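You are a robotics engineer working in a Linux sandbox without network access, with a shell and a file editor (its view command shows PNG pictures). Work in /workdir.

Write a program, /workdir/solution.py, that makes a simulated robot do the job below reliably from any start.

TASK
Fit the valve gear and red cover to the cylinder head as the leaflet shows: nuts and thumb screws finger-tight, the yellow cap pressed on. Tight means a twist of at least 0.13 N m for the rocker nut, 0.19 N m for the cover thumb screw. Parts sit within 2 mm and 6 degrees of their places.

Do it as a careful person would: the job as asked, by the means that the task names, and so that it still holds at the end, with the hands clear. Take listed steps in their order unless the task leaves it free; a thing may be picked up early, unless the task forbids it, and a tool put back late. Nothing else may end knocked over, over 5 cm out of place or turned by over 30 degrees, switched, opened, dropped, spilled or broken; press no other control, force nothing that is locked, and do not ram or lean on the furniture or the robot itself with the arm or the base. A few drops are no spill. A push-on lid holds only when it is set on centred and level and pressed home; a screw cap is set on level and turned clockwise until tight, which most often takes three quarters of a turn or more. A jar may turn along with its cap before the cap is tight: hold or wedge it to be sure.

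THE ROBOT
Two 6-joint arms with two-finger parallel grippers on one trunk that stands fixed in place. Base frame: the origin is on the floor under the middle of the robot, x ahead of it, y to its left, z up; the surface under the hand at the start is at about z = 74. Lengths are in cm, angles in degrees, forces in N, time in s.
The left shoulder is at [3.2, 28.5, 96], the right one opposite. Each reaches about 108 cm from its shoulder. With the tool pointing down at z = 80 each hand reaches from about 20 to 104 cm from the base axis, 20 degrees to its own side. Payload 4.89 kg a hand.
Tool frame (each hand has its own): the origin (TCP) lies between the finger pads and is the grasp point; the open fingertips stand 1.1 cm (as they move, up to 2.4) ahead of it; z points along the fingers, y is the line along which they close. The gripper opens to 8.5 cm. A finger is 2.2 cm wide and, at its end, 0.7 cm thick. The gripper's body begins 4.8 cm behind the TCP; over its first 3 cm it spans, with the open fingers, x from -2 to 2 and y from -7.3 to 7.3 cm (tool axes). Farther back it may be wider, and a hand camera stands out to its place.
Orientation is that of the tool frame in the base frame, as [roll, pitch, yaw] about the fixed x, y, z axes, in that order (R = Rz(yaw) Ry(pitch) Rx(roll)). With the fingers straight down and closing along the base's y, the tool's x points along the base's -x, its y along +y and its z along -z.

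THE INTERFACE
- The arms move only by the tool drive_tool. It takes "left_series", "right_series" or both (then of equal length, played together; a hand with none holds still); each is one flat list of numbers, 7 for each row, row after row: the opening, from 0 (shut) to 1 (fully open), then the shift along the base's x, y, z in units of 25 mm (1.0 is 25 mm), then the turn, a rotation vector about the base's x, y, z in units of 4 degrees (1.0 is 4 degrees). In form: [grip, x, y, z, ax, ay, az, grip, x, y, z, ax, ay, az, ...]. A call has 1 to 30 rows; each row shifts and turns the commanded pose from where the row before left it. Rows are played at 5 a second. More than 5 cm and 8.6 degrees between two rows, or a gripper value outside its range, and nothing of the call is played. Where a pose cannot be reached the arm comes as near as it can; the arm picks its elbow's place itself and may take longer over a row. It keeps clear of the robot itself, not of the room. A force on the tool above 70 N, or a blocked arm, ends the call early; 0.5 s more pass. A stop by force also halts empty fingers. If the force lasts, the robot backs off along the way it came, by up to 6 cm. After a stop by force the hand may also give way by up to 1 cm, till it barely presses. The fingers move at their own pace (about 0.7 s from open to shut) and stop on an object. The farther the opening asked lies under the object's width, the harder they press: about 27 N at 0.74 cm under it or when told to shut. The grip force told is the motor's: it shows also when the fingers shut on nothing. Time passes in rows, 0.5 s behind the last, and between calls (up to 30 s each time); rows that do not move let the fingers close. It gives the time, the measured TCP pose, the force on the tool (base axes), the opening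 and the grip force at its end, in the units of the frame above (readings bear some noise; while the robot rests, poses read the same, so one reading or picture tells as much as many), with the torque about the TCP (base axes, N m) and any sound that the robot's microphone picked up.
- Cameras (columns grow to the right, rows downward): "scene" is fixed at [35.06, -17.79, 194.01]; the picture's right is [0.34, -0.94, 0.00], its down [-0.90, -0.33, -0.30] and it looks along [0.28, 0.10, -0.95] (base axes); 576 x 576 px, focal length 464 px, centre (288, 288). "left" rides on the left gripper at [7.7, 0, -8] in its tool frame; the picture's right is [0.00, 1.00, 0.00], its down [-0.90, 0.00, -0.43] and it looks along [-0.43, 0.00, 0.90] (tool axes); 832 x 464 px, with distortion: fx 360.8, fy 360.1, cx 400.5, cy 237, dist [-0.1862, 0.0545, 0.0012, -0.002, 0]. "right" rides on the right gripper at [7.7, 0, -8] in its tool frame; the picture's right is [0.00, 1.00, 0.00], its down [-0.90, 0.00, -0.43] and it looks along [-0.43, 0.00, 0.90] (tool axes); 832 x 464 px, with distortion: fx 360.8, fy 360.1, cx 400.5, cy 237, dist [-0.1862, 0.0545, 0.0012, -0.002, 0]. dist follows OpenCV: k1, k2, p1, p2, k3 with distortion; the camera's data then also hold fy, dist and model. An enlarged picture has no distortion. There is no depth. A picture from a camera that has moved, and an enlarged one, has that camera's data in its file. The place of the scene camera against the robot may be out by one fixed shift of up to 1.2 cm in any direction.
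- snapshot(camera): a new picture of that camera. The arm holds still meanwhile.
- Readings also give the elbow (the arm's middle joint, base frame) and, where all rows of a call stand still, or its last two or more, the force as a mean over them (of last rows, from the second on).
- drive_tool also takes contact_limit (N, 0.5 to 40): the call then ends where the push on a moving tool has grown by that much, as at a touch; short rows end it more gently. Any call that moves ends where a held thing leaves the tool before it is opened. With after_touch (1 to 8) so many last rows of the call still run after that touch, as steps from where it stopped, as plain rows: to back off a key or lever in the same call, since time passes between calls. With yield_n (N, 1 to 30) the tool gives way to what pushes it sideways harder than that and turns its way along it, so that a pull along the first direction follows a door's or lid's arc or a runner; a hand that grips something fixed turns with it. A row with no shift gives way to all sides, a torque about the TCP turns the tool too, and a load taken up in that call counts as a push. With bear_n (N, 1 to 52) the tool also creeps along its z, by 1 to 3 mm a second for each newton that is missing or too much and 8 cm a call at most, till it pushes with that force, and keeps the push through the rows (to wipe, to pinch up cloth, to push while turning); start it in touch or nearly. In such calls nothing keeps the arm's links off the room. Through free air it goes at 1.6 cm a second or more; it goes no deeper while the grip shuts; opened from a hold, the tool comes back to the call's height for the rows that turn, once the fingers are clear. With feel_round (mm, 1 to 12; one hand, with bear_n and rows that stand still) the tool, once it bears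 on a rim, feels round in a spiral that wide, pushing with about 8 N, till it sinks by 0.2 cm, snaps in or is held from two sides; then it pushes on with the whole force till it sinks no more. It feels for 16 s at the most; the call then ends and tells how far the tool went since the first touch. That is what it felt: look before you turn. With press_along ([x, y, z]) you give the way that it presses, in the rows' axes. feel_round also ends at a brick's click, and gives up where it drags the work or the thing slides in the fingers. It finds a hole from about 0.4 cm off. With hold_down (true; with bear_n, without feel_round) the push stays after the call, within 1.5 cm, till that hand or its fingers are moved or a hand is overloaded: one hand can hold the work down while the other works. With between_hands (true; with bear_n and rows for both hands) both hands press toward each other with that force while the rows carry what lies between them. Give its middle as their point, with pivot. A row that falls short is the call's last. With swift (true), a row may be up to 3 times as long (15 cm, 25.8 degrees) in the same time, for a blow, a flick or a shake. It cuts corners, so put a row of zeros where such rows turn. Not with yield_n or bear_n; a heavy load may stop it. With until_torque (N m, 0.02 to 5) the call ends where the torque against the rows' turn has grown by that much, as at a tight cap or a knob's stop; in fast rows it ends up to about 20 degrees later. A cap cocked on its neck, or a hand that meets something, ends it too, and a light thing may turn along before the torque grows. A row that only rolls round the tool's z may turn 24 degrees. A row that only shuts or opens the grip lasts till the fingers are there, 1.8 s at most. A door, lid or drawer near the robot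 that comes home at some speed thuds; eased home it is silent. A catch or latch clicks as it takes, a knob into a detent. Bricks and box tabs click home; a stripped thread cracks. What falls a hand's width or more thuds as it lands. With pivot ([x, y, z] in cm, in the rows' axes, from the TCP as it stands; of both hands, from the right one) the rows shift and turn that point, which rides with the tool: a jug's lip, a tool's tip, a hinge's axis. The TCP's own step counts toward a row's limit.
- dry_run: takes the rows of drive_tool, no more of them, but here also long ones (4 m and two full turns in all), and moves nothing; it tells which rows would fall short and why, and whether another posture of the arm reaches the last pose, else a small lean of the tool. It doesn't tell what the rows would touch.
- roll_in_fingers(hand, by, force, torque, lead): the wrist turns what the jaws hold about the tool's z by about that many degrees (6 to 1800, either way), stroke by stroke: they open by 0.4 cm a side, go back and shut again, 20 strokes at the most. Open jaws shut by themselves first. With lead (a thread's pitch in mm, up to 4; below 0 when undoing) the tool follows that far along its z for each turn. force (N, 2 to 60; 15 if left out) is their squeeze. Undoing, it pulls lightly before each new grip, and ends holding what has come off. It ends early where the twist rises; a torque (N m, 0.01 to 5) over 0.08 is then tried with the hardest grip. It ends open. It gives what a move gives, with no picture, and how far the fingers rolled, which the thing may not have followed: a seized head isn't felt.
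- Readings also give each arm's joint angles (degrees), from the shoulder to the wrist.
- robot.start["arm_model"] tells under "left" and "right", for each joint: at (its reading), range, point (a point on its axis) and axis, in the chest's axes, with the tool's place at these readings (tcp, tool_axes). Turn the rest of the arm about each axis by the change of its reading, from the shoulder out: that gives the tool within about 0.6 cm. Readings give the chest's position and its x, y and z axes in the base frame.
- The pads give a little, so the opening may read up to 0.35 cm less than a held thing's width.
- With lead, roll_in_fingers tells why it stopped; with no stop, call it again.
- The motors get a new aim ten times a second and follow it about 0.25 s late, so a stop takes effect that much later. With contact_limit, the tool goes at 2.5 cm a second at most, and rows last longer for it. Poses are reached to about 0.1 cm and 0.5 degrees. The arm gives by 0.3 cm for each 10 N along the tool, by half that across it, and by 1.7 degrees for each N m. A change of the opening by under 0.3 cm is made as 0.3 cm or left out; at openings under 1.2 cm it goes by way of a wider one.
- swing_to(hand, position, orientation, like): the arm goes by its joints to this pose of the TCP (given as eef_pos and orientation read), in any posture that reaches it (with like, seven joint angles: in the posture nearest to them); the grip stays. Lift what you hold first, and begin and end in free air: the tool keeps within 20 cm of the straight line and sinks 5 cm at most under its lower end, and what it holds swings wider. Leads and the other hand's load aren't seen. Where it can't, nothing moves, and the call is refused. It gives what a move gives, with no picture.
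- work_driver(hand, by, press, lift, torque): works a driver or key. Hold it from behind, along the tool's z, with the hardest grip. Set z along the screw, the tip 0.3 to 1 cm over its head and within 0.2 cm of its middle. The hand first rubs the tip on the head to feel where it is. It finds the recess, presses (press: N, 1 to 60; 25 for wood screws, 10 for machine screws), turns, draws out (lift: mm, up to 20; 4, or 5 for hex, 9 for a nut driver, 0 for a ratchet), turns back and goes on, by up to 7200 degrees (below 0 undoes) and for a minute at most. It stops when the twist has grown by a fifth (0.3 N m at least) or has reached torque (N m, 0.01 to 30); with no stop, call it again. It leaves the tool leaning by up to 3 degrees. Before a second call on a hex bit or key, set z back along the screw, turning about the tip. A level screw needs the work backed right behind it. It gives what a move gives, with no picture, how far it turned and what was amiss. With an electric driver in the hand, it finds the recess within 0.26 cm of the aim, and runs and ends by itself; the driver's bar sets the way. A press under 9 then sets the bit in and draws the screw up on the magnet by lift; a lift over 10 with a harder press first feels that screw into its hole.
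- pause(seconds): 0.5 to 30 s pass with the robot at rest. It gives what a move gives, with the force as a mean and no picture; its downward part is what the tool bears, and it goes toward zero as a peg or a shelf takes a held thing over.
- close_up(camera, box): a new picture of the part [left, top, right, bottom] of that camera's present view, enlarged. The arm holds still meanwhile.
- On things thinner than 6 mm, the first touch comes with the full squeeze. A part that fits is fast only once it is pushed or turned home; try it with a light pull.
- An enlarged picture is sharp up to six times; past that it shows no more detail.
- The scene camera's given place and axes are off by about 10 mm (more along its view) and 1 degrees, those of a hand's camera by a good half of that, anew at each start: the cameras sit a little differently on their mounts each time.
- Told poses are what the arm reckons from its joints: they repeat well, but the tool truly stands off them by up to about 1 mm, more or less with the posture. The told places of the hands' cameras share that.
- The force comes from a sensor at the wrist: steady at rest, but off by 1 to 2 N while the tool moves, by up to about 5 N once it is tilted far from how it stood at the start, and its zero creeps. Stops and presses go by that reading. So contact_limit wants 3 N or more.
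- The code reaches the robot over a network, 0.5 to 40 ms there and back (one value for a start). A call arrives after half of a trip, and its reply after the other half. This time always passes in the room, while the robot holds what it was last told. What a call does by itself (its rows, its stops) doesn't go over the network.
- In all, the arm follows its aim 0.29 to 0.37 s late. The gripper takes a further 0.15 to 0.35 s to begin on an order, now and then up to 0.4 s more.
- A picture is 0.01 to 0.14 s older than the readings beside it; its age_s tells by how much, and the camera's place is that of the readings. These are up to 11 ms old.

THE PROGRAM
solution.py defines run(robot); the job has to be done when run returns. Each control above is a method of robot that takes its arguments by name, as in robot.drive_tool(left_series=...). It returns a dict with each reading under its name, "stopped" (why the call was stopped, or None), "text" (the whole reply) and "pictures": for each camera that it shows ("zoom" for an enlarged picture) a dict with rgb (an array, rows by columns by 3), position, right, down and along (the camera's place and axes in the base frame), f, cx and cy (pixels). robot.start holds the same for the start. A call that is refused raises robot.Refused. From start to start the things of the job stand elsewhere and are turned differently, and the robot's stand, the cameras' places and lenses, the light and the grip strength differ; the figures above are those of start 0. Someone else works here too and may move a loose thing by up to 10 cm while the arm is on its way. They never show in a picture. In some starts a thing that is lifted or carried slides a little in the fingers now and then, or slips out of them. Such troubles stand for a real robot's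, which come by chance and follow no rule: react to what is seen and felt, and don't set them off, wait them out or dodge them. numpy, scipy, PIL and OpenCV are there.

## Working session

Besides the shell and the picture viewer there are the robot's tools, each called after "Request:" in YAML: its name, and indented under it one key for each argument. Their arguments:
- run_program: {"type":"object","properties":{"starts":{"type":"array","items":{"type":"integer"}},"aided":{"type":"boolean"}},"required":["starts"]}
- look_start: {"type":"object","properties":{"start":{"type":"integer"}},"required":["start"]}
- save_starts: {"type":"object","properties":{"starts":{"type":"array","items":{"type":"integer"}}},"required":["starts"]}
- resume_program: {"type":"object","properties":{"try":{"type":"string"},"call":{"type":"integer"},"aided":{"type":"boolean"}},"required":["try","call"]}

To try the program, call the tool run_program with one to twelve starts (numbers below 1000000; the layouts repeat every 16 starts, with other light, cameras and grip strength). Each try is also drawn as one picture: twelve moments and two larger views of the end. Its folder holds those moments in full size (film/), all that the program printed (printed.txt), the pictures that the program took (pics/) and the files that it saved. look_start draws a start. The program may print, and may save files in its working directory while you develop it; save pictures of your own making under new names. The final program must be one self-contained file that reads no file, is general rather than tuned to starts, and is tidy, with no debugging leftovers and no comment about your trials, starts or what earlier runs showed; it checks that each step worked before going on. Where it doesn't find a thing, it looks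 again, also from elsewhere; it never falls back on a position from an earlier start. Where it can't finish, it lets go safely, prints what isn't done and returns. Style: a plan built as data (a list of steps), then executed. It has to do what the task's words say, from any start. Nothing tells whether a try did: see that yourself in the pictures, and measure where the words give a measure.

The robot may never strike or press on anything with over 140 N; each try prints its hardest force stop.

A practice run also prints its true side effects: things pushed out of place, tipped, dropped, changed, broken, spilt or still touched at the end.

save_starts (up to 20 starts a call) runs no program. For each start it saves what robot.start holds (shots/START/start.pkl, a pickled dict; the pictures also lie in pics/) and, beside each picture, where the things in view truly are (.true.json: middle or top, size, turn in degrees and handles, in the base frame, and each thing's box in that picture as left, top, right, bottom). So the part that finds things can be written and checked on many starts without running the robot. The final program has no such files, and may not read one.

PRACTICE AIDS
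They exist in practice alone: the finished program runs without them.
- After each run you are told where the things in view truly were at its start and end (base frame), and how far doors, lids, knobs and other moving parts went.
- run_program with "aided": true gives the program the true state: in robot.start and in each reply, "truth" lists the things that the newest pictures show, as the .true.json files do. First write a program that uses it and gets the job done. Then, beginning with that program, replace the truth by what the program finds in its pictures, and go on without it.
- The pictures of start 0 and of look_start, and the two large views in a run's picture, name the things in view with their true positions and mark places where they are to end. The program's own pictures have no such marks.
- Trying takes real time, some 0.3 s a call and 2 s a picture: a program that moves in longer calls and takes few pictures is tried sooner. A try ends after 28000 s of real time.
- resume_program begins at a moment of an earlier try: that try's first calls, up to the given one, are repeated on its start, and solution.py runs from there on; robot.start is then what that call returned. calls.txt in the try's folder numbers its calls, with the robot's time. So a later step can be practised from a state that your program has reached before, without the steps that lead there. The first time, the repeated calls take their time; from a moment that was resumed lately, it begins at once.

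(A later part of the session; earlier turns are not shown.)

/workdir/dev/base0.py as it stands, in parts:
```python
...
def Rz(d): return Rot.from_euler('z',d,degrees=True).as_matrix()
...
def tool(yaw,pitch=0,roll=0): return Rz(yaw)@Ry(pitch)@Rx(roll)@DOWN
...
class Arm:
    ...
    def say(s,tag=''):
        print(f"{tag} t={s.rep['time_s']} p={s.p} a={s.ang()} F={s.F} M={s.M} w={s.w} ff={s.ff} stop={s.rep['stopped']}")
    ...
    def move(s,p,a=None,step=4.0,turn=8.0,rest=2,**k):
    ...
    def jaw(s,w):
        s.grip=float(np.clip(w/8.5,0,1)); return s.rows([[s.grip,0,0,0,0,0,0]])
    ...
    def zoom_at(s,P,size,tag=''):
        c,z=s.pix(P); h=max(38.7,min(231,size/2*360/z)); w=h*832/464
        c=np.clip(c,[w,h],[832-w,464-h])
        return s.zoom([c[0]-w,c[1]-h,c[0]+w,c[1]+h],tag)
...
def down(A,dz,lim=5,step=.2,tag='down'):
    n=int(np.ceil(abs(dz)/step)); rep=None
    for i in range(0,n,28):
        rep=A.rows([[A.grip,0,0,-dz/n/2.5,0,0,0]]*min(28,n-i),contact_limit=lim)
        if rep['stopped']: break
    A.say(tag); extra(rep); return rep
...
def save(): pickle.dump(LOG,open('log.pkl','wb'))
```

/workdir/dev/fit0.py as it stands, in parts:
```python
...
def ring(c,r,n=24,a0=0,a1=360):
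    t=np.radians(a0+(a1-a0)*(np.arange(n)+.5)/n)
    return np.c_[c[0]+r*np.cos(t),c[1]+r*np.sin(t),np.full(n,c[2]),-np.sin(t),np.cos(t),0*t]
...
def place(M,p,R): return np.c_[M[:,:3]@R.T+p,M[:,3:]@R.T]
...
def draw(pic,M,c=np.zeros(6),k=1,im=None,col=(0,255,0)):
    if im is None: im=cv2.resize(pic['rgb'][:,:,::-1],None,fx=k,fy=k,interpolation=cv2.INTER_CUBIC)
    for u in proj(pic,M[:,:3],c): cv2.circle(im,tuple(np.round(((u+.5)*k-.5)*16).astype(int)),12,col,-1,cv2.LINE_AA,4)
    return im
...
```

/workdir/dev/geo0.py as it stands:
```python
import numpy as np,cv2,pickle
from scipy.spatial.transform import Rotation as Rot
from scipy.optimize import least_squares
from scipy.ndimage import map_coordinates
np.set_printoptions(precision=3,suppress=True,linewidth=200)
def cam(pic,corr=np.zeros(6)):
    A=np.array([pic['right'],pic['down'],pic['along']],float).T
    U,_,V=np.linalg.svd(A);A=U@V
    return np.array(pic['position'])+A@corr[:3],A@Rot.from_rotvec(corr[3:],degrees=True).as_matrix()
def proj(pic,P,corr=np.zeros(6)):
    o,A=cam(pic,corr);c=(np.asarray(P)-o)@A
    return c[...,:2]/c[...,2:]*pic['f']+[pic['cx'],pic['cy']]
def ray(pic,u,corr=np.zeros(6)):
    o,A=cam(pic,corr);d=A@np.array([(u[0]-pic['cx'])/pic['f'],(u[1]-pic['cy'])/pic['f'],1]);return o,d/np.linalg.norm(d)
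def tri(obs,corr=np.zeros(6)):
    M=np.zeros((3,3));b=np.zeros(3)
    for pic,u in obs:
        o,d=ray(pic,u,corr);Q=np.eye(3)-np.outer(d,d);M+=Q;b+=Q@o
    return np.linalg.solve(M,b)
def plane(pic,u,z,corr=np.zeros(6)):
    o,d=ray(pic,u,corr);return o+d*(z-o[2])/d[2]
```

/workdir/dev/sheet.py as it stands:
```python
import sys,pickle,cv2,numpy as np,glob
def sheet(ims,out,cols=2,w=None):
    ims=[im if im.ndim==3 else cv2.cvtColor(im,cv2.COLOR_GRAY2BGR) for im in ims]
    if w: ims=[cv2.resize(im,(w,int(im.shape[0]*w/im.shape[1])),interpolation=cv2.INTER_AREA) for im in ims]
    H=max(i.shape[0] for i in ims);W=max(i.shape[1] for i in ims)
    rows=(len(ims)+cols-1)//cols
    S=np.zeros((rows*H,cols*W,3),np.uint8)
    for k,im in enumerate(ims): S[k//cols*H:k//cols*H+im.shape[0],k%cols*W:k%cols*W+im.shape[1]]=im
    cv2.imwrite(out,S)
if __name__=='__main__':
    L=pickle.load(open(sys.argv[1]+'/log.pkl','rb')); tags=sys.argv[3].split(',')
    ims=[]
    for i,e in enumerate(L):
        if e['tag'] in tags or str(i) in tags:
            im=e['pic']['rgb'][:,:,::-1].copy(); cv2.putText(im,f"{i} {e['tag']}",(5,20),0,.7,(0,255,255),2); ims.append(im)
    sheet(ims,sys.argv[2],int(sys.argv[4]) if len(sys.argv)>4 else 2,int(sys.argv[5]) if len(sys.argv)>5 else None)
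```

View /workdir/view/a.png

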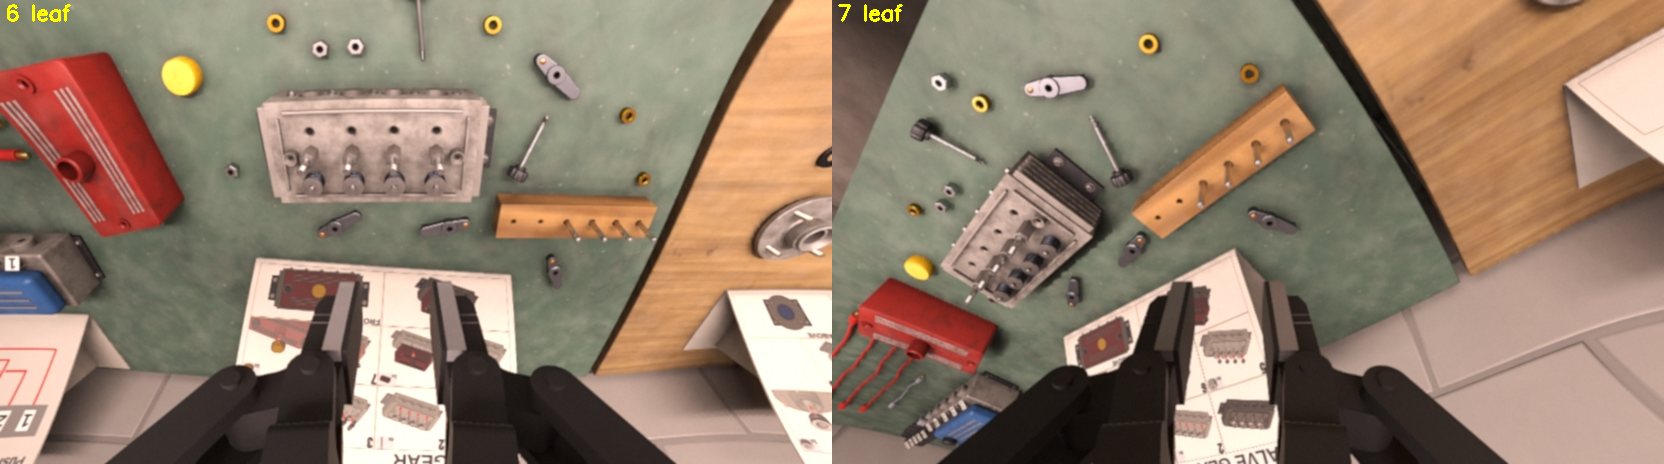

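View /workdir/view/b.png

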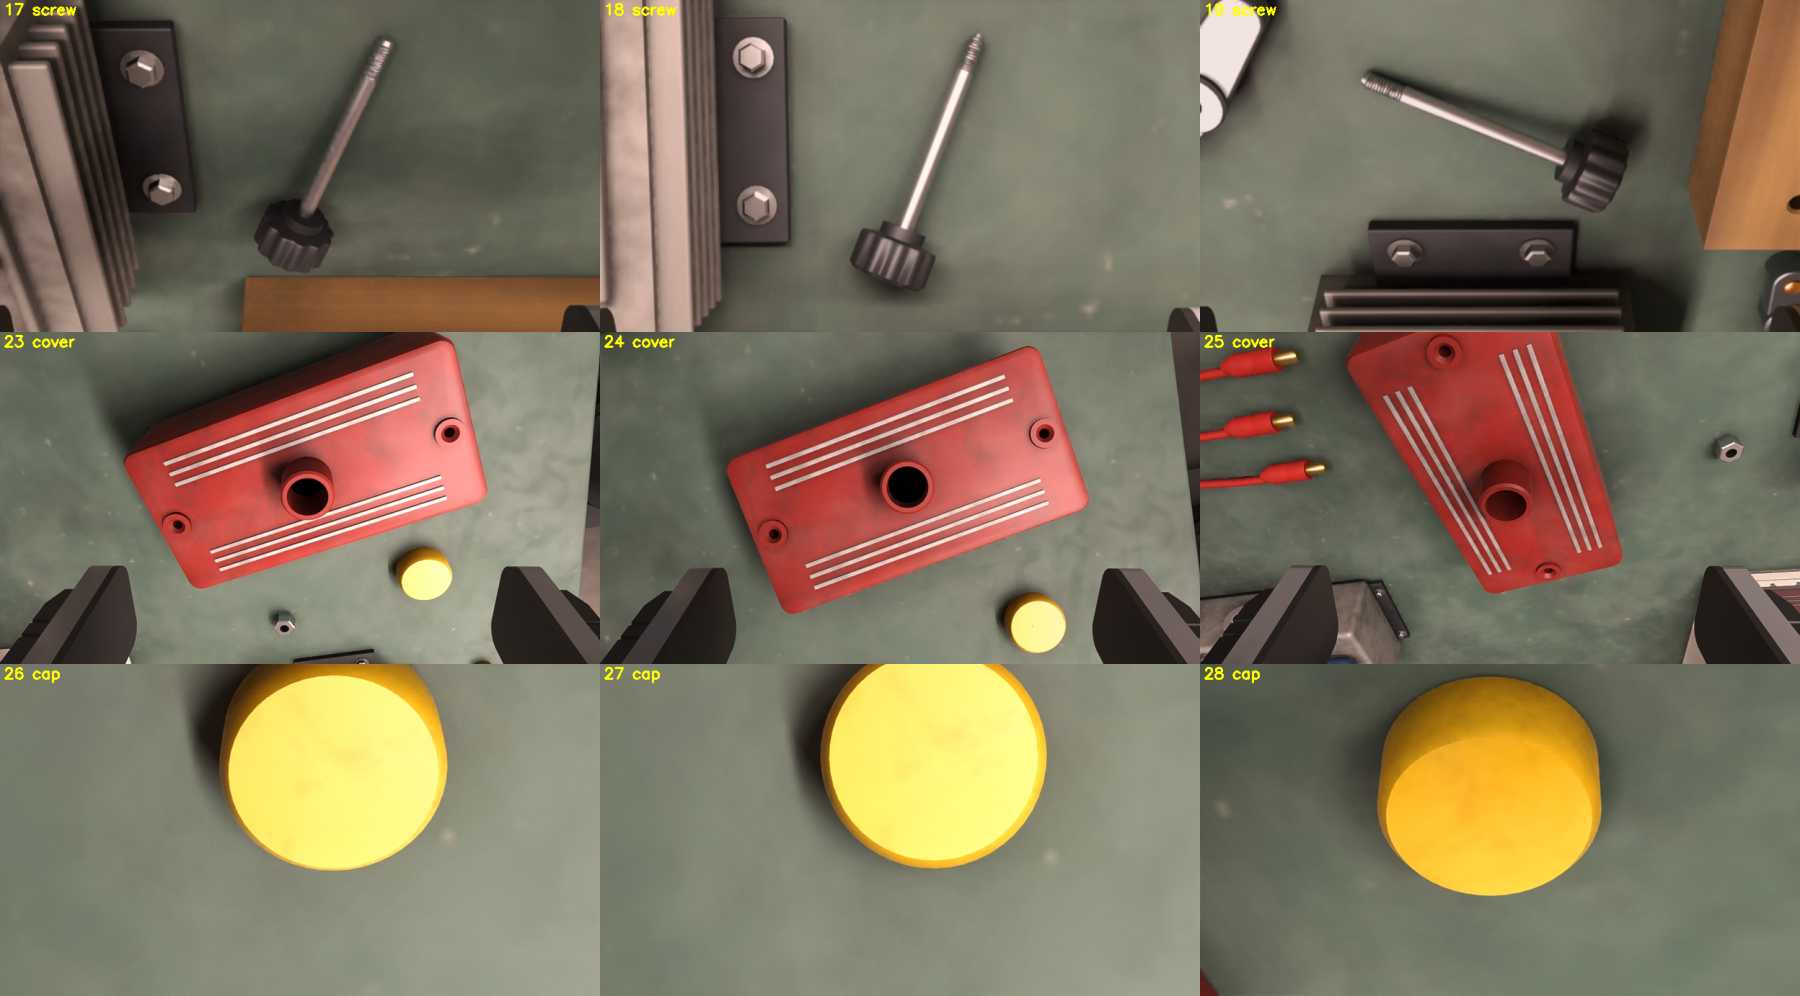

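```bash
cd /workdir/dev; cat t7.py | head -50; cat > t8.py <<'E'
from fit0 import *
import sheet
L=pickle.load(open('../runs/006_start2/log.pkl','rb'))
CL=np.array([0.272,0.12,-0.43,0.001,-0.317,-0.001]);CR=np.array([-0.264,0.802,0.075,0.115,-0.582,-0.328])
k=832/600
def P(i): return L[i]['pic']
def px(i,x,y): 
    j=[17,18,19,23,24,25,26,27,28].index(i); return (P(i),((x-600*(j%3))*k,(y-332*(j//3))*k))
print([P(i)['rgb'].shape for i in (17,23,26)])
print('tip',tri([px(17,388,40),px(18,980,35),px(19,1362,77)],CL))
print('neck',tri([px(23,308,495),px(24,907,486),px(25,1504,503)],CR))
print('h1',tri([px(23,177,524),px(24,773,533),px(25,1444,351)],CR))
print('h2',tri([px(23,450,433),px(24,1044,433),px(25,1548,571)],CR))
print('cap',tri([px(26,333,772),px(27,934,758),px(28,1489,815)],CR))
print('knob',tri([px(17,293,240),px(18,892,263),px(19,1600,172)],CL))
E
python3 t8.py
```

```text
import sys;sys.path.insert(0,'dev')
from fit0 import *
from sheet import sheet
L=pickle.load(open('runs/006_start2/log.pkl','rb'));cl=np.array([0.272,0.12,-0.43,0.001,-0.317,-0.001]);cr=np.array([-0.264,0.802,0.075,0.115,-0.582,-0.328])
def T(c,**o): return tri([(L[int(k[1:])]['pic'],u) for k,u in o.items()],c)
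print('rocker hole',T(cl,v8=(388,223),v9=(389,210),v10=(395,252)),'dot',T(cl,v8=(306,172),v9=(312,151),v10=(341,301)))
for n,u in dict(hubL=(343,211),hubR=(437,211),holeL=(372,210),holeR=(407,210)).items(): print(n,plane(L[9]['pic'],u,75.43,cl))
for n,u in dict(e0=(289,131),e1=(528,313),s0a=(331,126),s0b=(292,173),s1a=(524,272),s1b=(487,318),h1a=(438,196),h1b=(397,259),h0a=(391,163),h0b=(343,219)).items(): print(n,plane(L[9]['pic'],u,75.2,cl))
print('collar',T(cl,v11=(401,237),v12=(402,218),v13=(404,243)))
print('nut',T(cl,v14=(399,248),v15=(400,215),v16=(402,256)))
print('screw tip',T(cl,v17=(538,57),v18=(526,47),v19=(225,111)),'thread',T(cl,v17=(513,109),v18=(507,98),v19=(281,129)),'neck',T(cl,v17=(426,296),v18=(425,317),v19=(503,222)))
for n,u in dict(a=(362,317),b=(465,356),c=(347,360),d=(448,401),e=(393,307),f=(451,329),g=(388,322),h=(417,312),i=(434,318)).items(): print('knob',n,plane(L[18]['pic'],u,75.3,cl))
print('rod tip',T(cl,v20=(406,291),v21=(407,233),v22=(409,293)),'hole',T(cl,v20=(409,178),v21=(408,216),v22=(409,180)),'h5',T(cl,v20=(258,177),v21=(260,215),v22=(410,383)),'h6',T(cl,v20=(107,177),v21=(112,216)))
print('block corners',T(cl,v20=(1,88),v21=(28,113),v22=(328,427)),T(cl,v20=(51,255),v21=(35,318),v22=(496,427)))
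print('cover neck',T(cr,v23=(426,228),v24=(426,215),v25=(424,239)),'h',T(cr,v23=(243,268),v24=(239,280),v25=(483,332)),T(cr,v23=(625,139),v24=(616,141),v25=(338,28)))
print('stripe ends',T(cr,v23=(228,183),v24=(231,187)),T(cr,v23=(572,58),v24=(560,62)),T(cr,v23=(243,212),v24=(244,218)),T(cr,v23=(305,330),v24=(298,355)))
print('cap',T(cr,v26=(462,150),v27=(462,128),v28=(401,208)))
L=pickle.load(open('runs/009_start2/log.pkl','rb'))
[(461, 832, 3), (461, 832, 3), (461, 832, 3)]
tip [63.59  24.028 74.176]
neck [ 65.947 -35.261  83.716]
h1 [ 68.819 -35.525  82.548]
h2 [ 60.001 -36.816  92.591]
cap [ 57.763 -21.851  75.855]
knob [71.547 20.874 75.338]
```

```bash
cd /workdir/dev; cat >> t8.py <<'E'
print('h1',tri([px(23,177,524),px(24,773,533),px(25,1548,571)],CR))
print('h2',tri([px(23,450,433),px(24,1044,433),px(25,1444,351)],CR))
def cover(g):
    rn,rb,zn,yh,rh,rh2,zh,zs,sl,s1,ds,sw,hw,hl,zt,rh3,zh3=g
    M=[ring([0,0,zn],rn,32),ring([0,0,zn],rb,32)]
    for s in(-1,1):
        M+=[ring([0,s*yh,zh],rh,20),ring([0,s*yh,zh],rh2,16),ring([0,s*yh,zh3],rh3,12)]
        for k in range(3):
            for e in(-1,1): M+=[seg([s*(s1+k*ds)+e*sw,-sl,zs],[s*(s1+k*ds)+e*sw,sl,zs],12)]
        M+=[seg([s*hw,-10,zt],[s*hw,10,zt],20),seg([-4.5,s*hl,zt],[4.5,s*hl,zt],12)]
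    return np.vstack(M)
g0=[1.6,1.3,9.8,9.6,.95,.7,7.5,7.35,8.2,2.7,.8,.15,5.7,11.1,7.1,.35,7.1]
def model(x): 
    M=place(cover(x[3:]),[x[0],x[1],74],Rz(x[2])); return [(P(i),CR,M) for i in(23,24,25)]
x0=np.r_[65.95,-35.26,-80,g0]
x,r,G=fit(model,x0,[6,4,3,3,2,2,2],prior=np.r_[1,1,5,[.05]*17]); print(x,np.median(abs(r)))
ims=[draw(p,M,c,2) for p,c,M in model(x)]
sheet.sheet([ims[0][100:800,300:1400],ims[1][100:800,300:1400]],'../view/a.png',1)
E
python3 t8.py | tail -4
```

```text
knob [71.547 20.874 75.338]
h1 [ 75.447 -33.469  81.391]
h2 [ 56.534 -36.983  81.433]
[ 66.    -35.186 -79.254   1.553   1.281   9.903   9.62    0.941   0.586   7.589   7.47    8.2     2.794   0.8     0.133   5.679  11.098   7.152   0.322   7.284] 0.36741028839703127
```

View /workdir/view/a.png

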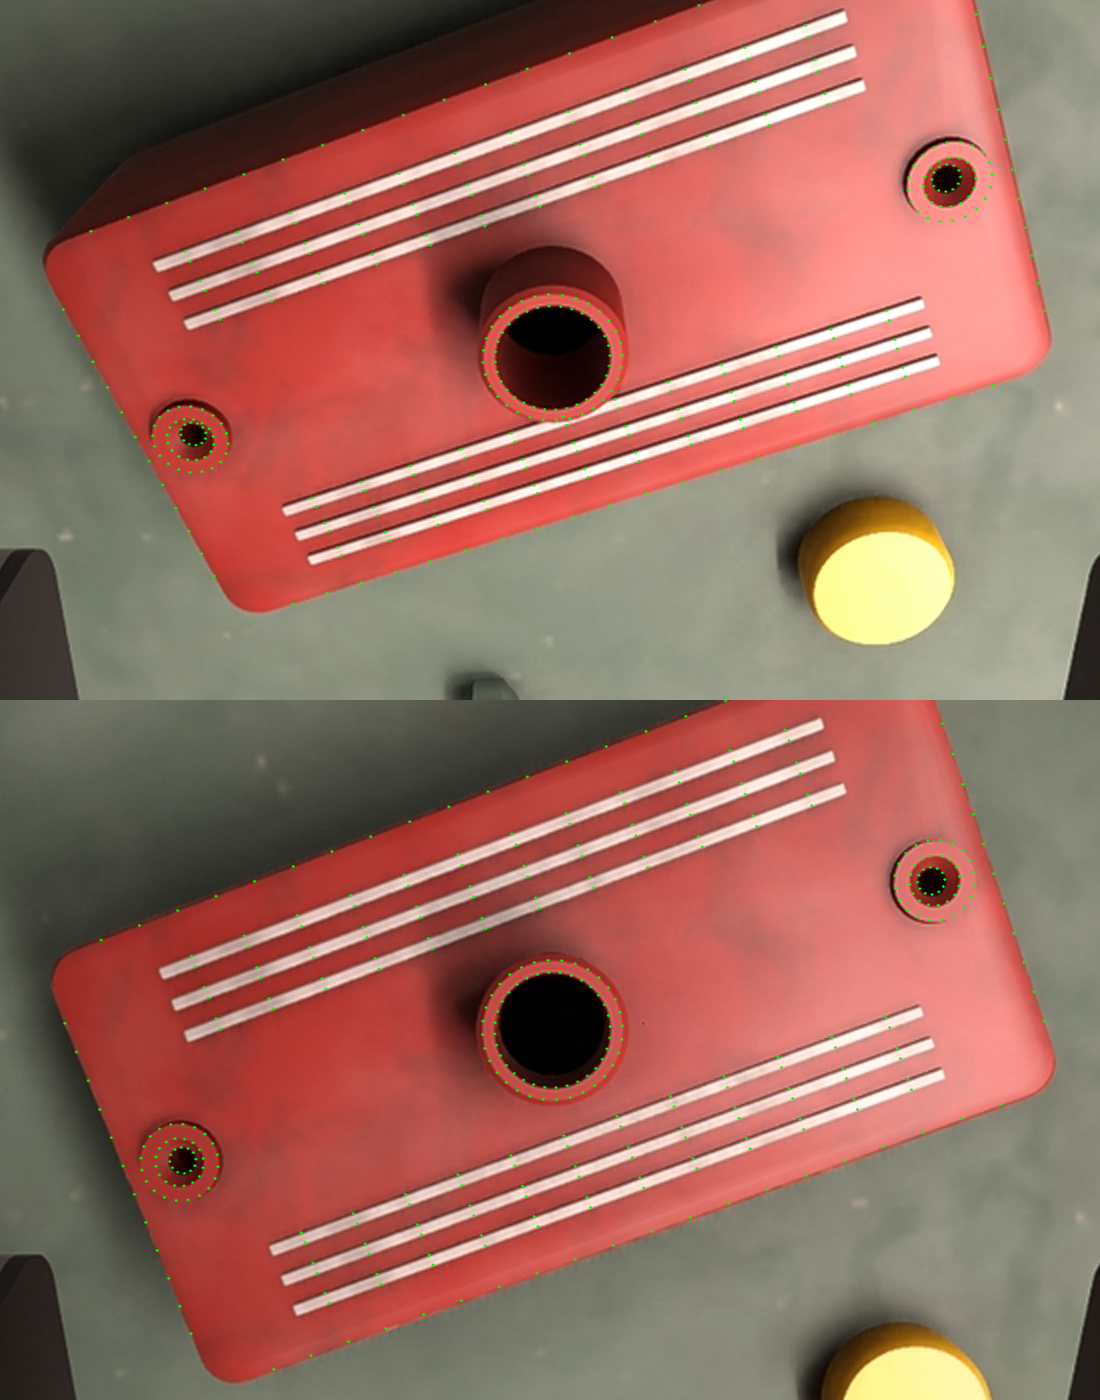

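```bash
cd /workdir/dev; cat > t9.py <<'E'
from fit0 import *
L=pickle.load(open('../runs/009_start2/log.pkl','rb'))
CL=np.array([0.272,0.12,-0.43,0.001,-0.317,-0.001]);CR=np.array([-0.264,0.802,0.075,0.115,-0.582,-0.328])
print(L[6]['side'],L[7]['side'],{k:v for k,v in L[6]['pic'].items() if k!='rgb'})
def und(p,u):
    K=np.array([[p['f'],0,p['cx']],[0,p['fy'],p['cy']],[0,0,1]])
    q=cv2.undistortPointsIter(np.array([[u]],float),K,np.array(p['dist']),None,None,(3,50,1e-9))[0,0]
    return p,(q[0]*p['f']+p['cx'],q[1]*p['f']+p['cy'])
C=CL if L[6]['side']=='left' else CR
a,b=L[6]['pic'],L[7]['pic']
print('tip',plane(*und(a,(422,59)),74.18,C),plane(*und(b,(154,163)),74.18,C),'knob',plane(*und(b,(93,130)),75.35,C))
print('tip1',plane(*und(a,(547,116)),74.18,C),plane(*und(b,(260,116)),74.18,C),'knob',plane(*und(b,(290,177)),75.35,C))
print('leaf foot',tri([und(a,(257,258)),und(b,(232,335))],C),tri([und(a,(511,275)),und(b,(403,249))],C))
E
python3 t9.py
```

```text
left left {'position': array([ 51.09,   4.98, 118.63]), 'right': array([0.001, 1.   , 0.003]), 'down': array([ 0.816, -0.002,  0.578]), 'along': array([ 0.578,  0.002, -0.816]), 'f': 360.8, 'cx': 400.5, 'cy': 237.0, 'fy': 360.1, 'dist': array([-0.186,  0.054,  0.001, -0.002,  0.   ]), 'model': 'radial', 'age_s': 0.024}
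tip [57.11   7.676 74.18 ] [57.27   7.837 74.18 ] knob [49.239  7.18  75.35 ]
tip1 [63.599 23.998 74.18 ] [63.652 24.06  74.18 ] knob [71.237 21.017 75.35 ]
leaf foot [ 86.574 -18.366  74.206] [90.347 23.506 74.456]
```

```bash
cd /workdir; cat > dev/e7.py <<'E'
def run(robot):
    L=Arm(robot,'left'); R=Arm(robot,'right')
    H=np.array([66.97,1.99,79.76])
    L.move([60,24,106],-90); L.move([67,26,96],(-90,-45,0))
    # cover
    R.move([66,-35.15,100],-39.5); R.jaw(5); R.move([66,-35.15,83.9]); R.say('at neck'); R.jaw(0); R.say('grip'); R.zoom_at(R.p-[0,0,2],16,'cover')
    R.move([66,-35.15,98]); R.say('lifted'); R.zoom_at(R.p-[0,0,2],16,'cover')
    R.move([H[0],H[1],98],40); R.say(); R.zoom_at(R.p-[0,0,2],16,'cover'); L.zoom_at(H+[0,5,6],20,'side')
    down(R,9.5,step=.4); L.zoom_at(H+[0,5,3],16,'side'); R.jaw(5); R.say('open'); R.move(R.p+[0,0,10]); R.zoom_at(H+[0,0,7],18,'cover')
    R.move([50,-8,104],0); R.move([52,0,97],(10,-35,0))
    R.move([50,-25,104],0)
    # screw
    tip=np.array([57.2,7.75,74.18]); u=np.array([-7.96,-.58,1.17]); u/=np.linalg.norm(u); knob=tip+8.33*u
    a=(-176,30,0); z=tool(*a)[:,2]
    L.move([60,24,104],-90); L.move(knob-1.5*z+[0,0,22],a); L.jaw(4.2); L.move(knob-7*z); L.zoom_at(knob-4*u,11,'screw')
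    L.move(knob-1.5*z); L.say(); L.jaw(0); L.say('screw grip'); L.zoom_at(knob-4*u,11,'screw')
    L.move(L.p+[0,0,24]); 
    b=(-90,30-81.7,0); z=tool(*b)[:,2]; hole=H+[0,9.6,7.5]
    L.move([58,15,101],(-90,0,0)); L.move(hole+[0,0,9.33]-1.5*z,b); L.say('over hole'); L.zoom_at(hole+[0,0,4],12,'screw')
    R.move([48,8,101],(0,-40,0)); R.zoom_at(hole+[0,0,4],13,'side')
    down(L,8.5,step=.25); R.zoom_at(hole+[0,0,2],8,'side')
    L.jaw(4); L.move(L.p-5*z); R.zoom_at(hole+[0,0,2],8,'side')
    L.move([hole[0],hole[1],99],0); L.zoom_at(hole+[0,0,2],6,'screw')
    save()
E
cat dev/base0.py dev/e7.py > solution.py
```

```text
(no output)
```

Request:
run_program:
  starts: [2]
  aided: true

```text
start 2: the program ran to its end; ended at 66 s after 41 calls; force stops 0; side effects: none; picture: runs/011_start2/film.png
truly, at the start (base frame, cm): pushrod middle [78.0, 41.0, 78.2], turned -90.0 degrees; rocker arm middle [80.5, 11.7, 74.7], turned -167.0 degrees; pivot collar middle [72.0, 41.1, 74.5], turned 80.0 degrees; pushrod middle [78.0, 37.0, 78.2], turned -90.0 degrees; rocker arm middle [89.7, 31.0, 74.7], turned -65.0 degrees; pivot collar middle [53.0, 15.6, 74.5], turned -124.0 degrees; pushrod middle [78.0, 33.0, 78.2], turned -90.0 degrees; rocker arm middle [58.5, 24.3, 74.7], turned -37.0 degrees; pivot collar middle [62.7, 35.3, 74.5], turned 145.0 degrees; pushrod middle [78.0, 29.0, 78.2], turned -90.0 degrees; rocker arm middle [80.1, -4.0, 74.7], turned 29.0 degrees; pivot collar middle [52.6, -8.9, 74.5], turned 53.0 degrees; rocker cover middle [66.0, -35.1, 78.9], turned -170.0 degrees; rocker nut middle [48.3, 14.6, 74.7], turned -34.0 degrees; rocker nut middle [55.7, -4.0, 74.7], turned -41.0 degrees; rocker nut middle [55.6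, 0.1, 74.7], turned -178.0 degrees
truly, at the end (base frame, cm): pushrod middle [78.0, 41.0, 78.2], turned -90.0 degrees; rocker arm middle [80.5, 11.7, 74.7], turned -167.0 degrees; pivot collar middle [72.0, 41.1, 74.5], turned 80.0 degrees; pushrod middle [78.0, 37.0, 78.2], turned -90.0 degrees; rocker arm middle [89.7, 31.0, 74.7], turned -65.0 degrees; pivot collar middle [53.0, 15.6, 74.5], turned -124.0 degrees; pushrod middle [78.0, 33.0, 78.2], turned -90.0 degrees; rocker arm middle [58.5, 24.3, 74.7], turned -37.0 degrees; pivot collar middle [62.7, 35.3, 74.5], turned 145.0 degrees; pushrod middle [78.0, 29.0, 78.2], turned -90.0 degrees; rocker arm middle [80.1, -4.0, 74.7], turned 29.0 degrees; pivot collar middle [52.6, -8.9, 74.5], turned 53.0 degrees; rocker cover middle [67.0, 2.0, 85.3], turned -95.0 degrees; rocker nut middle [48.3, 14.6, 74.7], turned -34.0 degrees; rocker nut middle [55.7, -4.0, 74.7], turned -41.0 degrees; rocker nut middle [55.6, 0.1, 74.7], turned -178.0 degrees
at neck t=11.6 p=[ 66.05 -35.22  83.87] a=[-39.2   0.1  -0.1] F=[-0.1  0.1 -0.4] M=[ 0.   -0.02  0.01] w=5.02 ff=0.0 stop=None
grip t=13.5 p=[ 66.04 -35.21  83.88] a=[-39.1   0.1  -0.1] F=[-0.6  0.1 -0.4] M=[ 0.25 -0.28  0.17] w=3.33 ff=32.1 stop=None
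lifted t=15.4 p=[ 65.97 -35.13  97.98] a=[-39.2   0.1  -0.2] F=[ 0.3  0.5 -5.1] M=[-0.05  0.02 -0.01] w=3.33 ff=31.9 stop=None
 t=18.5 p=[67.01  1.98 97.98] a=[40.   0.   0.4] F=[-0.3  0.5 -4.6] M=[-0.05 -0.06  0.  ] w=3.27 ff=31.4 stop=None
down t=23.2 p=[67.08  2.04 90.95] a=[40.  -0.1  0.2] F=[-0.4  0.1 -1.9] M=[-0.08 -0.02 -0.07] w=3.27 ff=31.6 stop=stopped in row 20 (right hand): the force on the tool changed by as much as was asked; the commanded pose now lies on the row's line, as far along as the tool got
    > stopped in row 20 (right hand): the force on the tool changed by as much as was asked; the commanded pose now lies on the row's line, as far along as the tool got
open t=24.5 p=[66.97  2.04 90.96] a=[40.  -0.1  0.2] F=[0.  0.  0.3] M=[0.   0.   0.01] w=5.05 ff=0.0 stop=None
 t=44.5 p=[48.31  7.12 76.63] a=[-175.9   30.3    0. ] F=[ 0.9  0.7 -0.1] M=[-0.09  0.08 -0.08] w=4.22 ff=0.1 stop=None
screw grip t=46.6 p=[48.3   7.13 76.64] a=[-175.9   30.    -0. ] F=[1.4 0.9 0.2] M=[-0.12  0.11 -0.11] w=2.67 ff=31.9 stop=None
over hole t=54.8 p=[66.92 12.71 97.42] a=[-89.7 -51.8  -0.5] F=[ 3.1 -1.8  1.1] M=[ 0.33  0.24 -0.33] w=2.71 ff=31.5 stop=None
down t=59.1 p=[66.92 12.7  97.16] a=[-89.7 -51.8  -0.4] F=[ 3.8 -2.5  2.3] M=[ 0.35  0.25 -0.37] w=2.71 ff=32.0 stop=stopped in row 4 (left hand): the force on the tool changed by as much as was asked; the commanded pose now lies on the row's line, as far along as the tool got
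    > stopped in row 4 (left hand): the force on the tool changed by as much as was asked; the commanded pose now lies on the row's line, as far along as the tool got
```

```bash
cd /workdir; python3 dev/sheet.py runs/011_start2 view/a.png cover,side,screw 4 480
```

```text
(no output)
```

View /workdir/view/a.png

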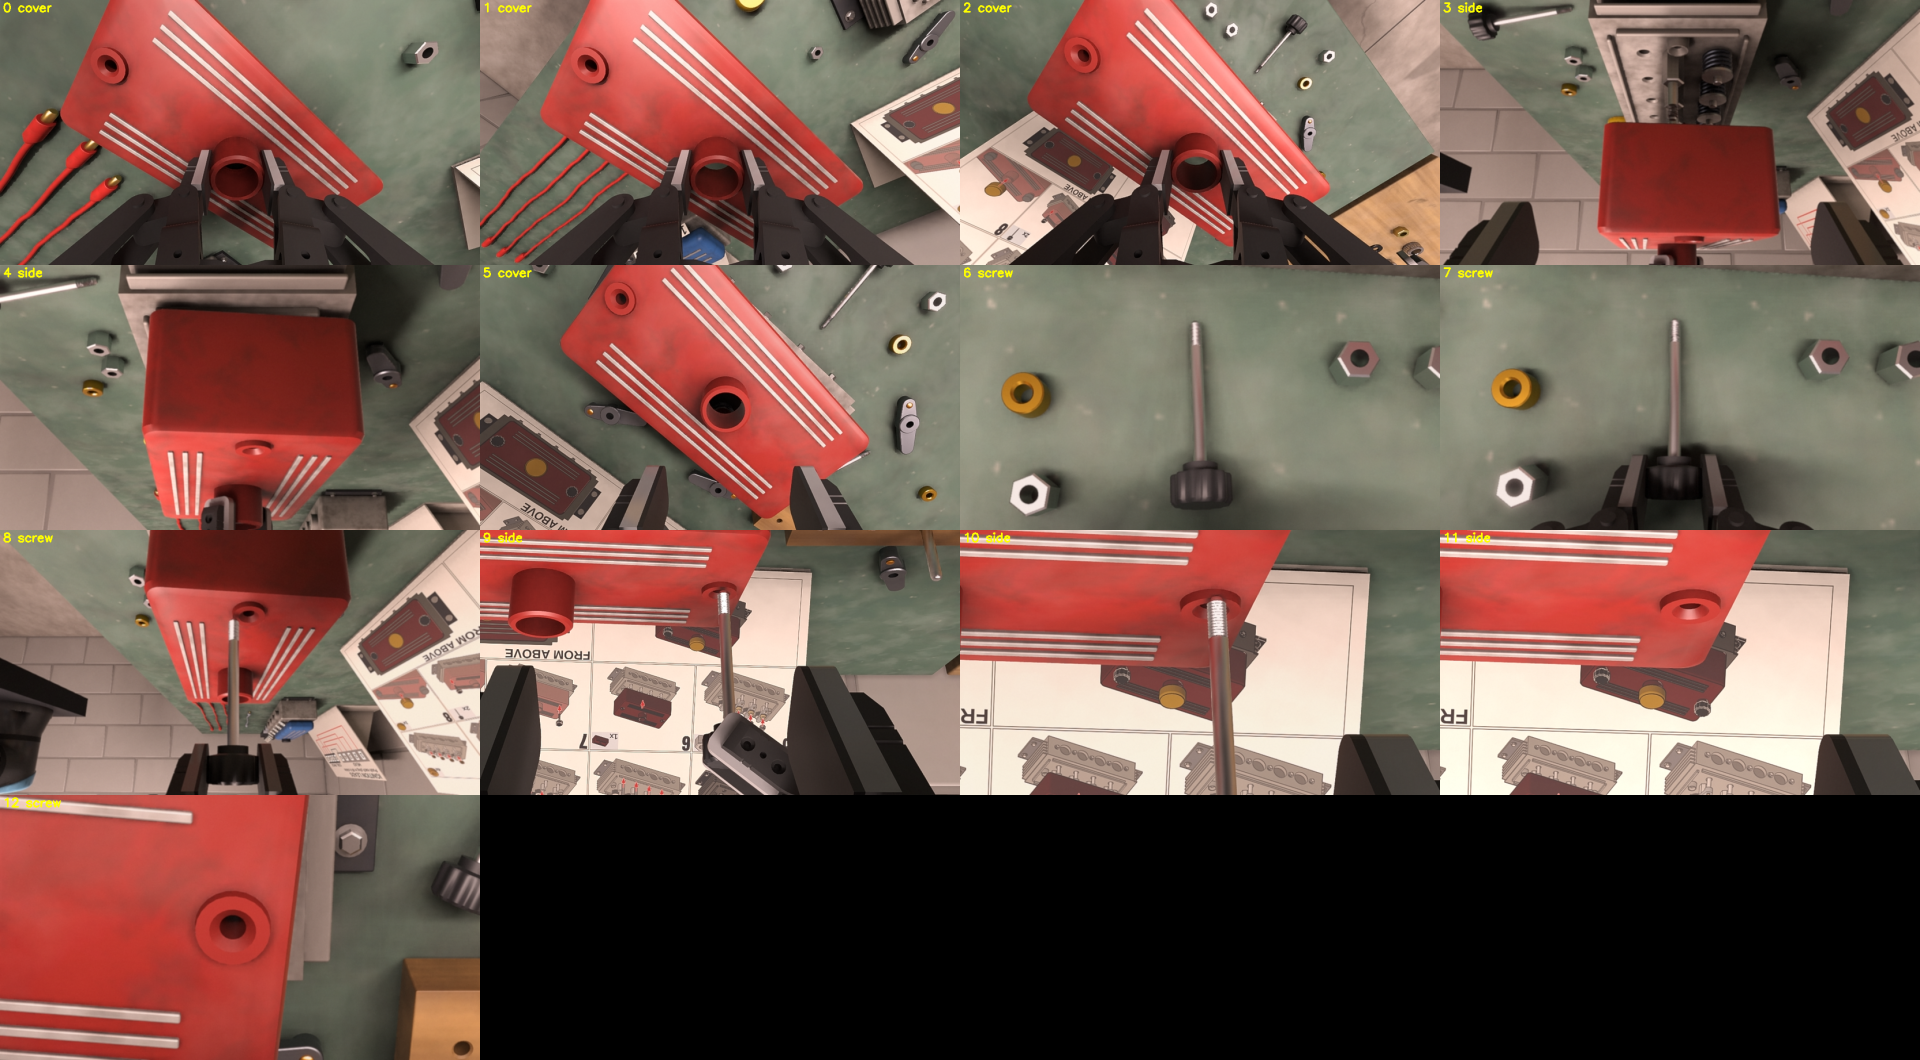

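```bash
cd /workdir; python3 - <<'E'
import json,pickle
d=json.load(open('shots/2/pics/000_scene.true.json'))
print(d.keys()); print({k for t in d['things'] for k in t})
s=pickle.load(open('shots/2/start.pkl','rb')); print(s.keys()); print(s['text'][:1500])
E
cat dev/tr.py; ls runs/011_start2 runs/011_start2/film
```

```text
dict_keys(['time_s', 'things'])
{'foot_top_z', 'name', 'tilt', 'box', 'centre', 'yaw', 'size'}
dict_keys(['stopped', 'text', 'time_s', 'left_eef_pos', 'left_orientation', 'left_wrist_force', 'left_moment', 'left_grip_width', 'left_finger_force', 'left_joint angles', 'left_elbow', 'right_eef_pos', 'right_orientation', 'right_wrist_force', 'right_moment', 'right_grip_width', 'right_finger_force', 'right_joint angles', 'right_elbow', 'chest position', 'chest axes', 'pictures', 'arm_model'])
time_s: 0.0
left_eef_pos: [53.65, 34.56, 112.07]
left_orientation: [-180.0, -0.1, -180.0]
left_wrist_force: [0.0, 0.0, 0.0]
left_moment: [0.0, 0.0, 0.0]
left_grip_width: 8.51
left_finger_force: 0.0
left_joint angles: [-7.2, -3.8, 0.0, 96.9, 93.1, 90.0, -7.2]
left_elbow: [3.3, 41.0, 138.41]
right_eef_pos: [54.54, -12.98, 112.34]
right_orientation: [180.0, 0.0, 180.0]
right_wrist_force: [0.0, 0.0, 0.0]
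right_moment: [0.0, 0.0, 0.0]
right_grip_width: 8.51
right_finger_force: 0.0
right_joint angles: [17.2, 7.8, 0.0, 84.5, 92.3, 90.0, 17.2]
right_elbow: [11.3, -39.6, 138.1]
chest position: [0.0, 0.02, 95.99]
chest axes: [[1.0, 0.0, 0.0], [0.0, 1.0, 0.0], [0.0, 0.0, 1.0]]
import json
for s in range(16):
    seen={}
    for c in('scene','left','right'):
        for t in json.load(open(f'shots/{s}/pics/000_{c}.true.json'))['things']:
            seen[(t['name'],tuple(t['centre']))]=t
    print(s,len(seen))
    by={}
    for (n,c),t in seen.items(): by.setdefault(n,[]).append(t)
    for n,l in sorted(by.items()):
        print('   ',n,l[0]['size'],' | '.join(f"{t['centre'][0]:.1f},{t['centre'][1]:.1f},{t['centre'][2]:.1f} y{t['yaw']:.0f}"+(f" t{t['tilt']}" if t['tilt'] else '') for t in l))
runs/011_start2:
calls.txt
film
film.png
log.pkl
pics
printed.txt
solution.py

runs/011_start2/film:
00_0s.png
01_6s.png
02_12s.png
03_19s.png
04_25s.png
05_30s.png
06_39s.png
07_44s.png
08_52s.png
09_58s.png
10_66s.png
11_66s.png
```

View /workdir/runs/011_start2/film.png

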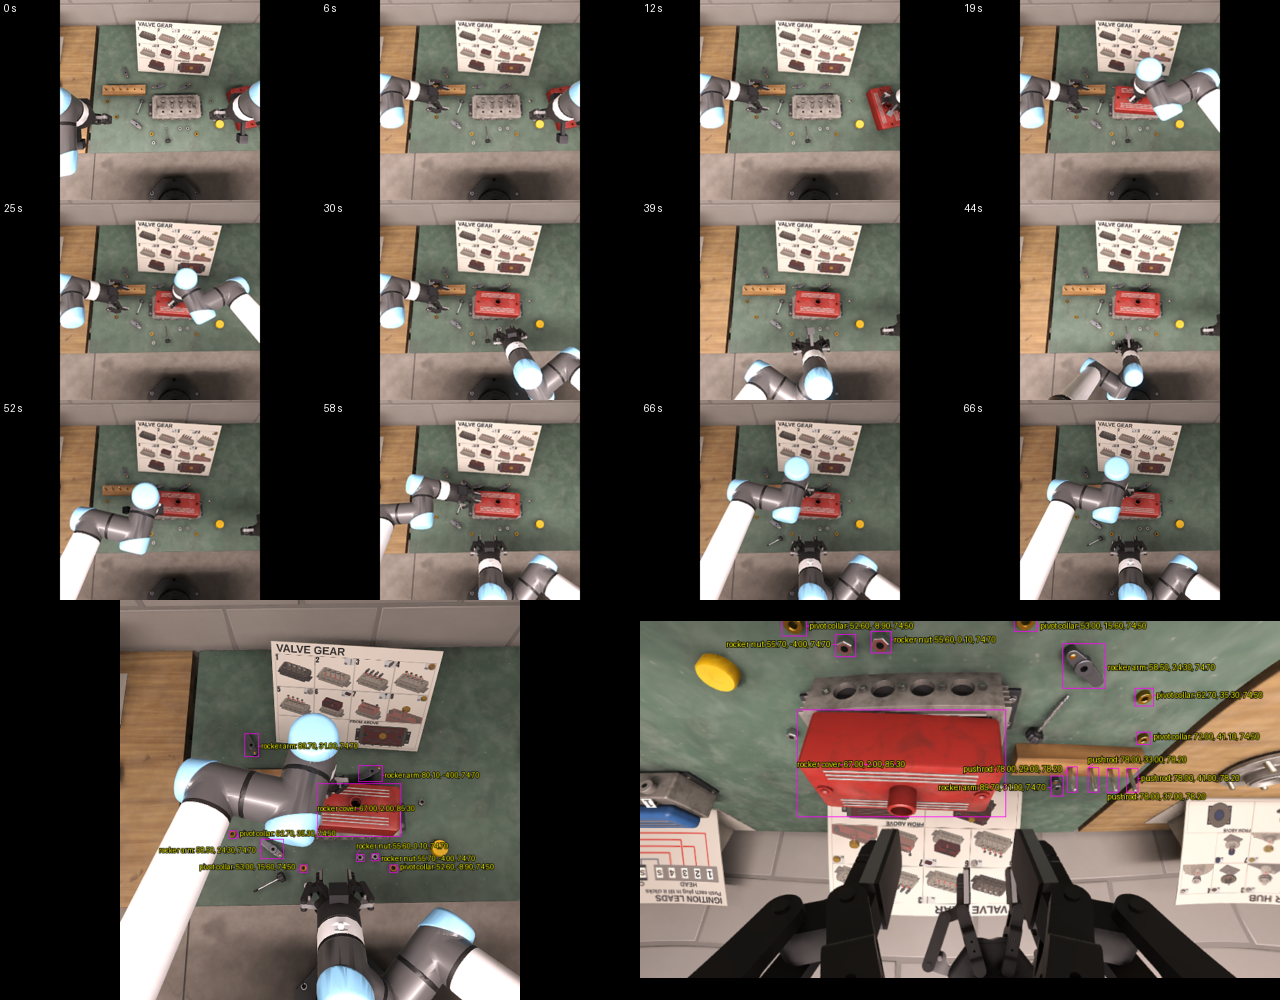

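```bash
cd /workdir; cat > dev/e8.py <<'E'
def things(rep):
    t=rep.get('truth'); 
    if isinstance(t,dict): t=t.get('things',t)
    return t or []
def run(robot):
    L=Arm(robot,'left'); R=Arm(robot,'right')
    L.move([45,50,115],0); R.move([45,-50,115],0)
    T=things(robot.snapshot(camera='scene'))
    rods=[np.array(t['centre']) for t in T if t['name']=='pushrod']
    def blockd(c):
        if not rods: return 99
        ys=[r[1] for r in rods]; dx=max(0,abs(c[0]-np.mean([r[0] for r in rods]))-3.5); dy=max(0,c[1]-max(ys)-2.5,min(ys)-10.5-c[1]); return np.hypot(dx,dy)
    cov=[np.array(t['centre']) for t in T if t['name']=='rocker cover']
    todo=[]
    for t in T:
        c=np.array(t['centre'])
        if c[0]>88: continue
        if t['name'] in('pushrod','rocker cover') or ((abs(c[1])>27 or c[0]<48) and blockd(c)>4 and all(np.linalg.norm(c-k)>19 for k in cov)): todo.append(t)
    def see(A,t,near):
        rep=robot.snapshot(camera=A.side); 
        c=[x for x in things(rep) if x['name']==t['name']]
        return min(c,key=lambda x:np.linalg.norm(np.array(x['centre'])-near)) if c else None
    def rel(A,x):
        if x is None: return None
        return np.r_[A.R.T@(np.array(x['centre'])-A.p),(x['yaw']-A.a[0]+180)%360-180,x['tilt']].round(1)
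    for t in todo[:9]:
        c=np.array(t['centre']); A=L if c[1]>0 else R; n=t['name']
        (R if A is L else L).move([45,-50 if A is L else 50,115],0)
        yaw={'pushrod':0,'rocker cover':0,'pivot collar':0,'rocker arm':(t['yaw']+180)%180-90,'rocker nut':(t['yaw']+60)%60-30}[n]
        for k in range(2):
            A.move([c[0],c[1],92 if k else 100],yaw); x=see(A,t,c)
            if x is None: print(n,'not seen');break
            d=np.array(x['centre'])-c
            if np.linalg.norm(d)>.2: print('MOVED',n,'stage',k,'t',A.rep['time_s'],d,x['yaw']-t['yaw'])
            c=np.array(x['centre']); t=x
        if x is None: continue
        yaw={'pushrod':0,'rocker cover':0,'pivot collar':0,'rocker arm':(t['yaw']+180)%180-90,'rocker nut':(t['yaw']+60)%60-30}[n]
        g=c.copy(); g[2]={'pushrod':82.3,'rocker cover':83.9}.get(n,76.6)
        if n=='rocker arm': g[:2]-=.6*np.array([np.cos(np.radians(t['yaw']+90)),np.sin(np.radians(t['yaw']+90))])
        A.move([g[0],g[1],92],yaw); A.jaw({'pushrod':2.6,'rocker cover':5}.get(n,3.6)); A.move(g+[0,0,2]); A.move(g,contact_limit=8)
        x=see(A,t,c)
        if x is not None and np.linalg.norm(np.array(x['centre'])-c)>.2: print('MOVED late',n,np.array(x['centre'])-c); A.move([g[0],g[1],95]); continue
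        A.jaw(0); r0=rel(A,see(A,t,A.p)); out=[n,A.w]
        for i,(P,y) in enumerate([([g[0],g[1],97],yaw),([g[0]-12,g[1]-15*np.sign(g[1]),97],yaw+40*np.sign(-yaw+.1)),([g[0],g[1],97],yaw)]):
            rep=A.move(P,y); r=rel(A,see(A,t,A.p))
            if rep['stopped'] or r is None or r0 is None or abs(r-r0)[:3].max()>.15 or abs(r-r0)[3:].max()>1.5:
                print('CHANGE',n,'leg',i,'t',rep['time_s'],'z',A.p[2],'w',A.w,r0,'->',r,rep['stopped']); A.zoom_at(A.p+A.R@[0,0,1.5],8,'chg'); r0=r
                if A.w<.3 or rep['stopped']: 
                    robot.pause(seconds=2); x=see(A,t,A.p*[1,1,0]+[0,0,75]); print('   now',x and (x['centre'],x['tilt'])); break
        A.move(g+[0,0,5.5]); A.move(g+[0,0,1.5],contact_limit=8); 
        if not A.rep['stopped']: A.move(g,contact_limit=8)
        A.jaw(A.w+1.2 if A.w>.3 else 3); A.move([g[0],g[1],97]); print('done',n,round(A.rep['time_s']))
    save()
E
cat dev/base0.py dev/e8.py > solution.py
```

```text
(no output)
```

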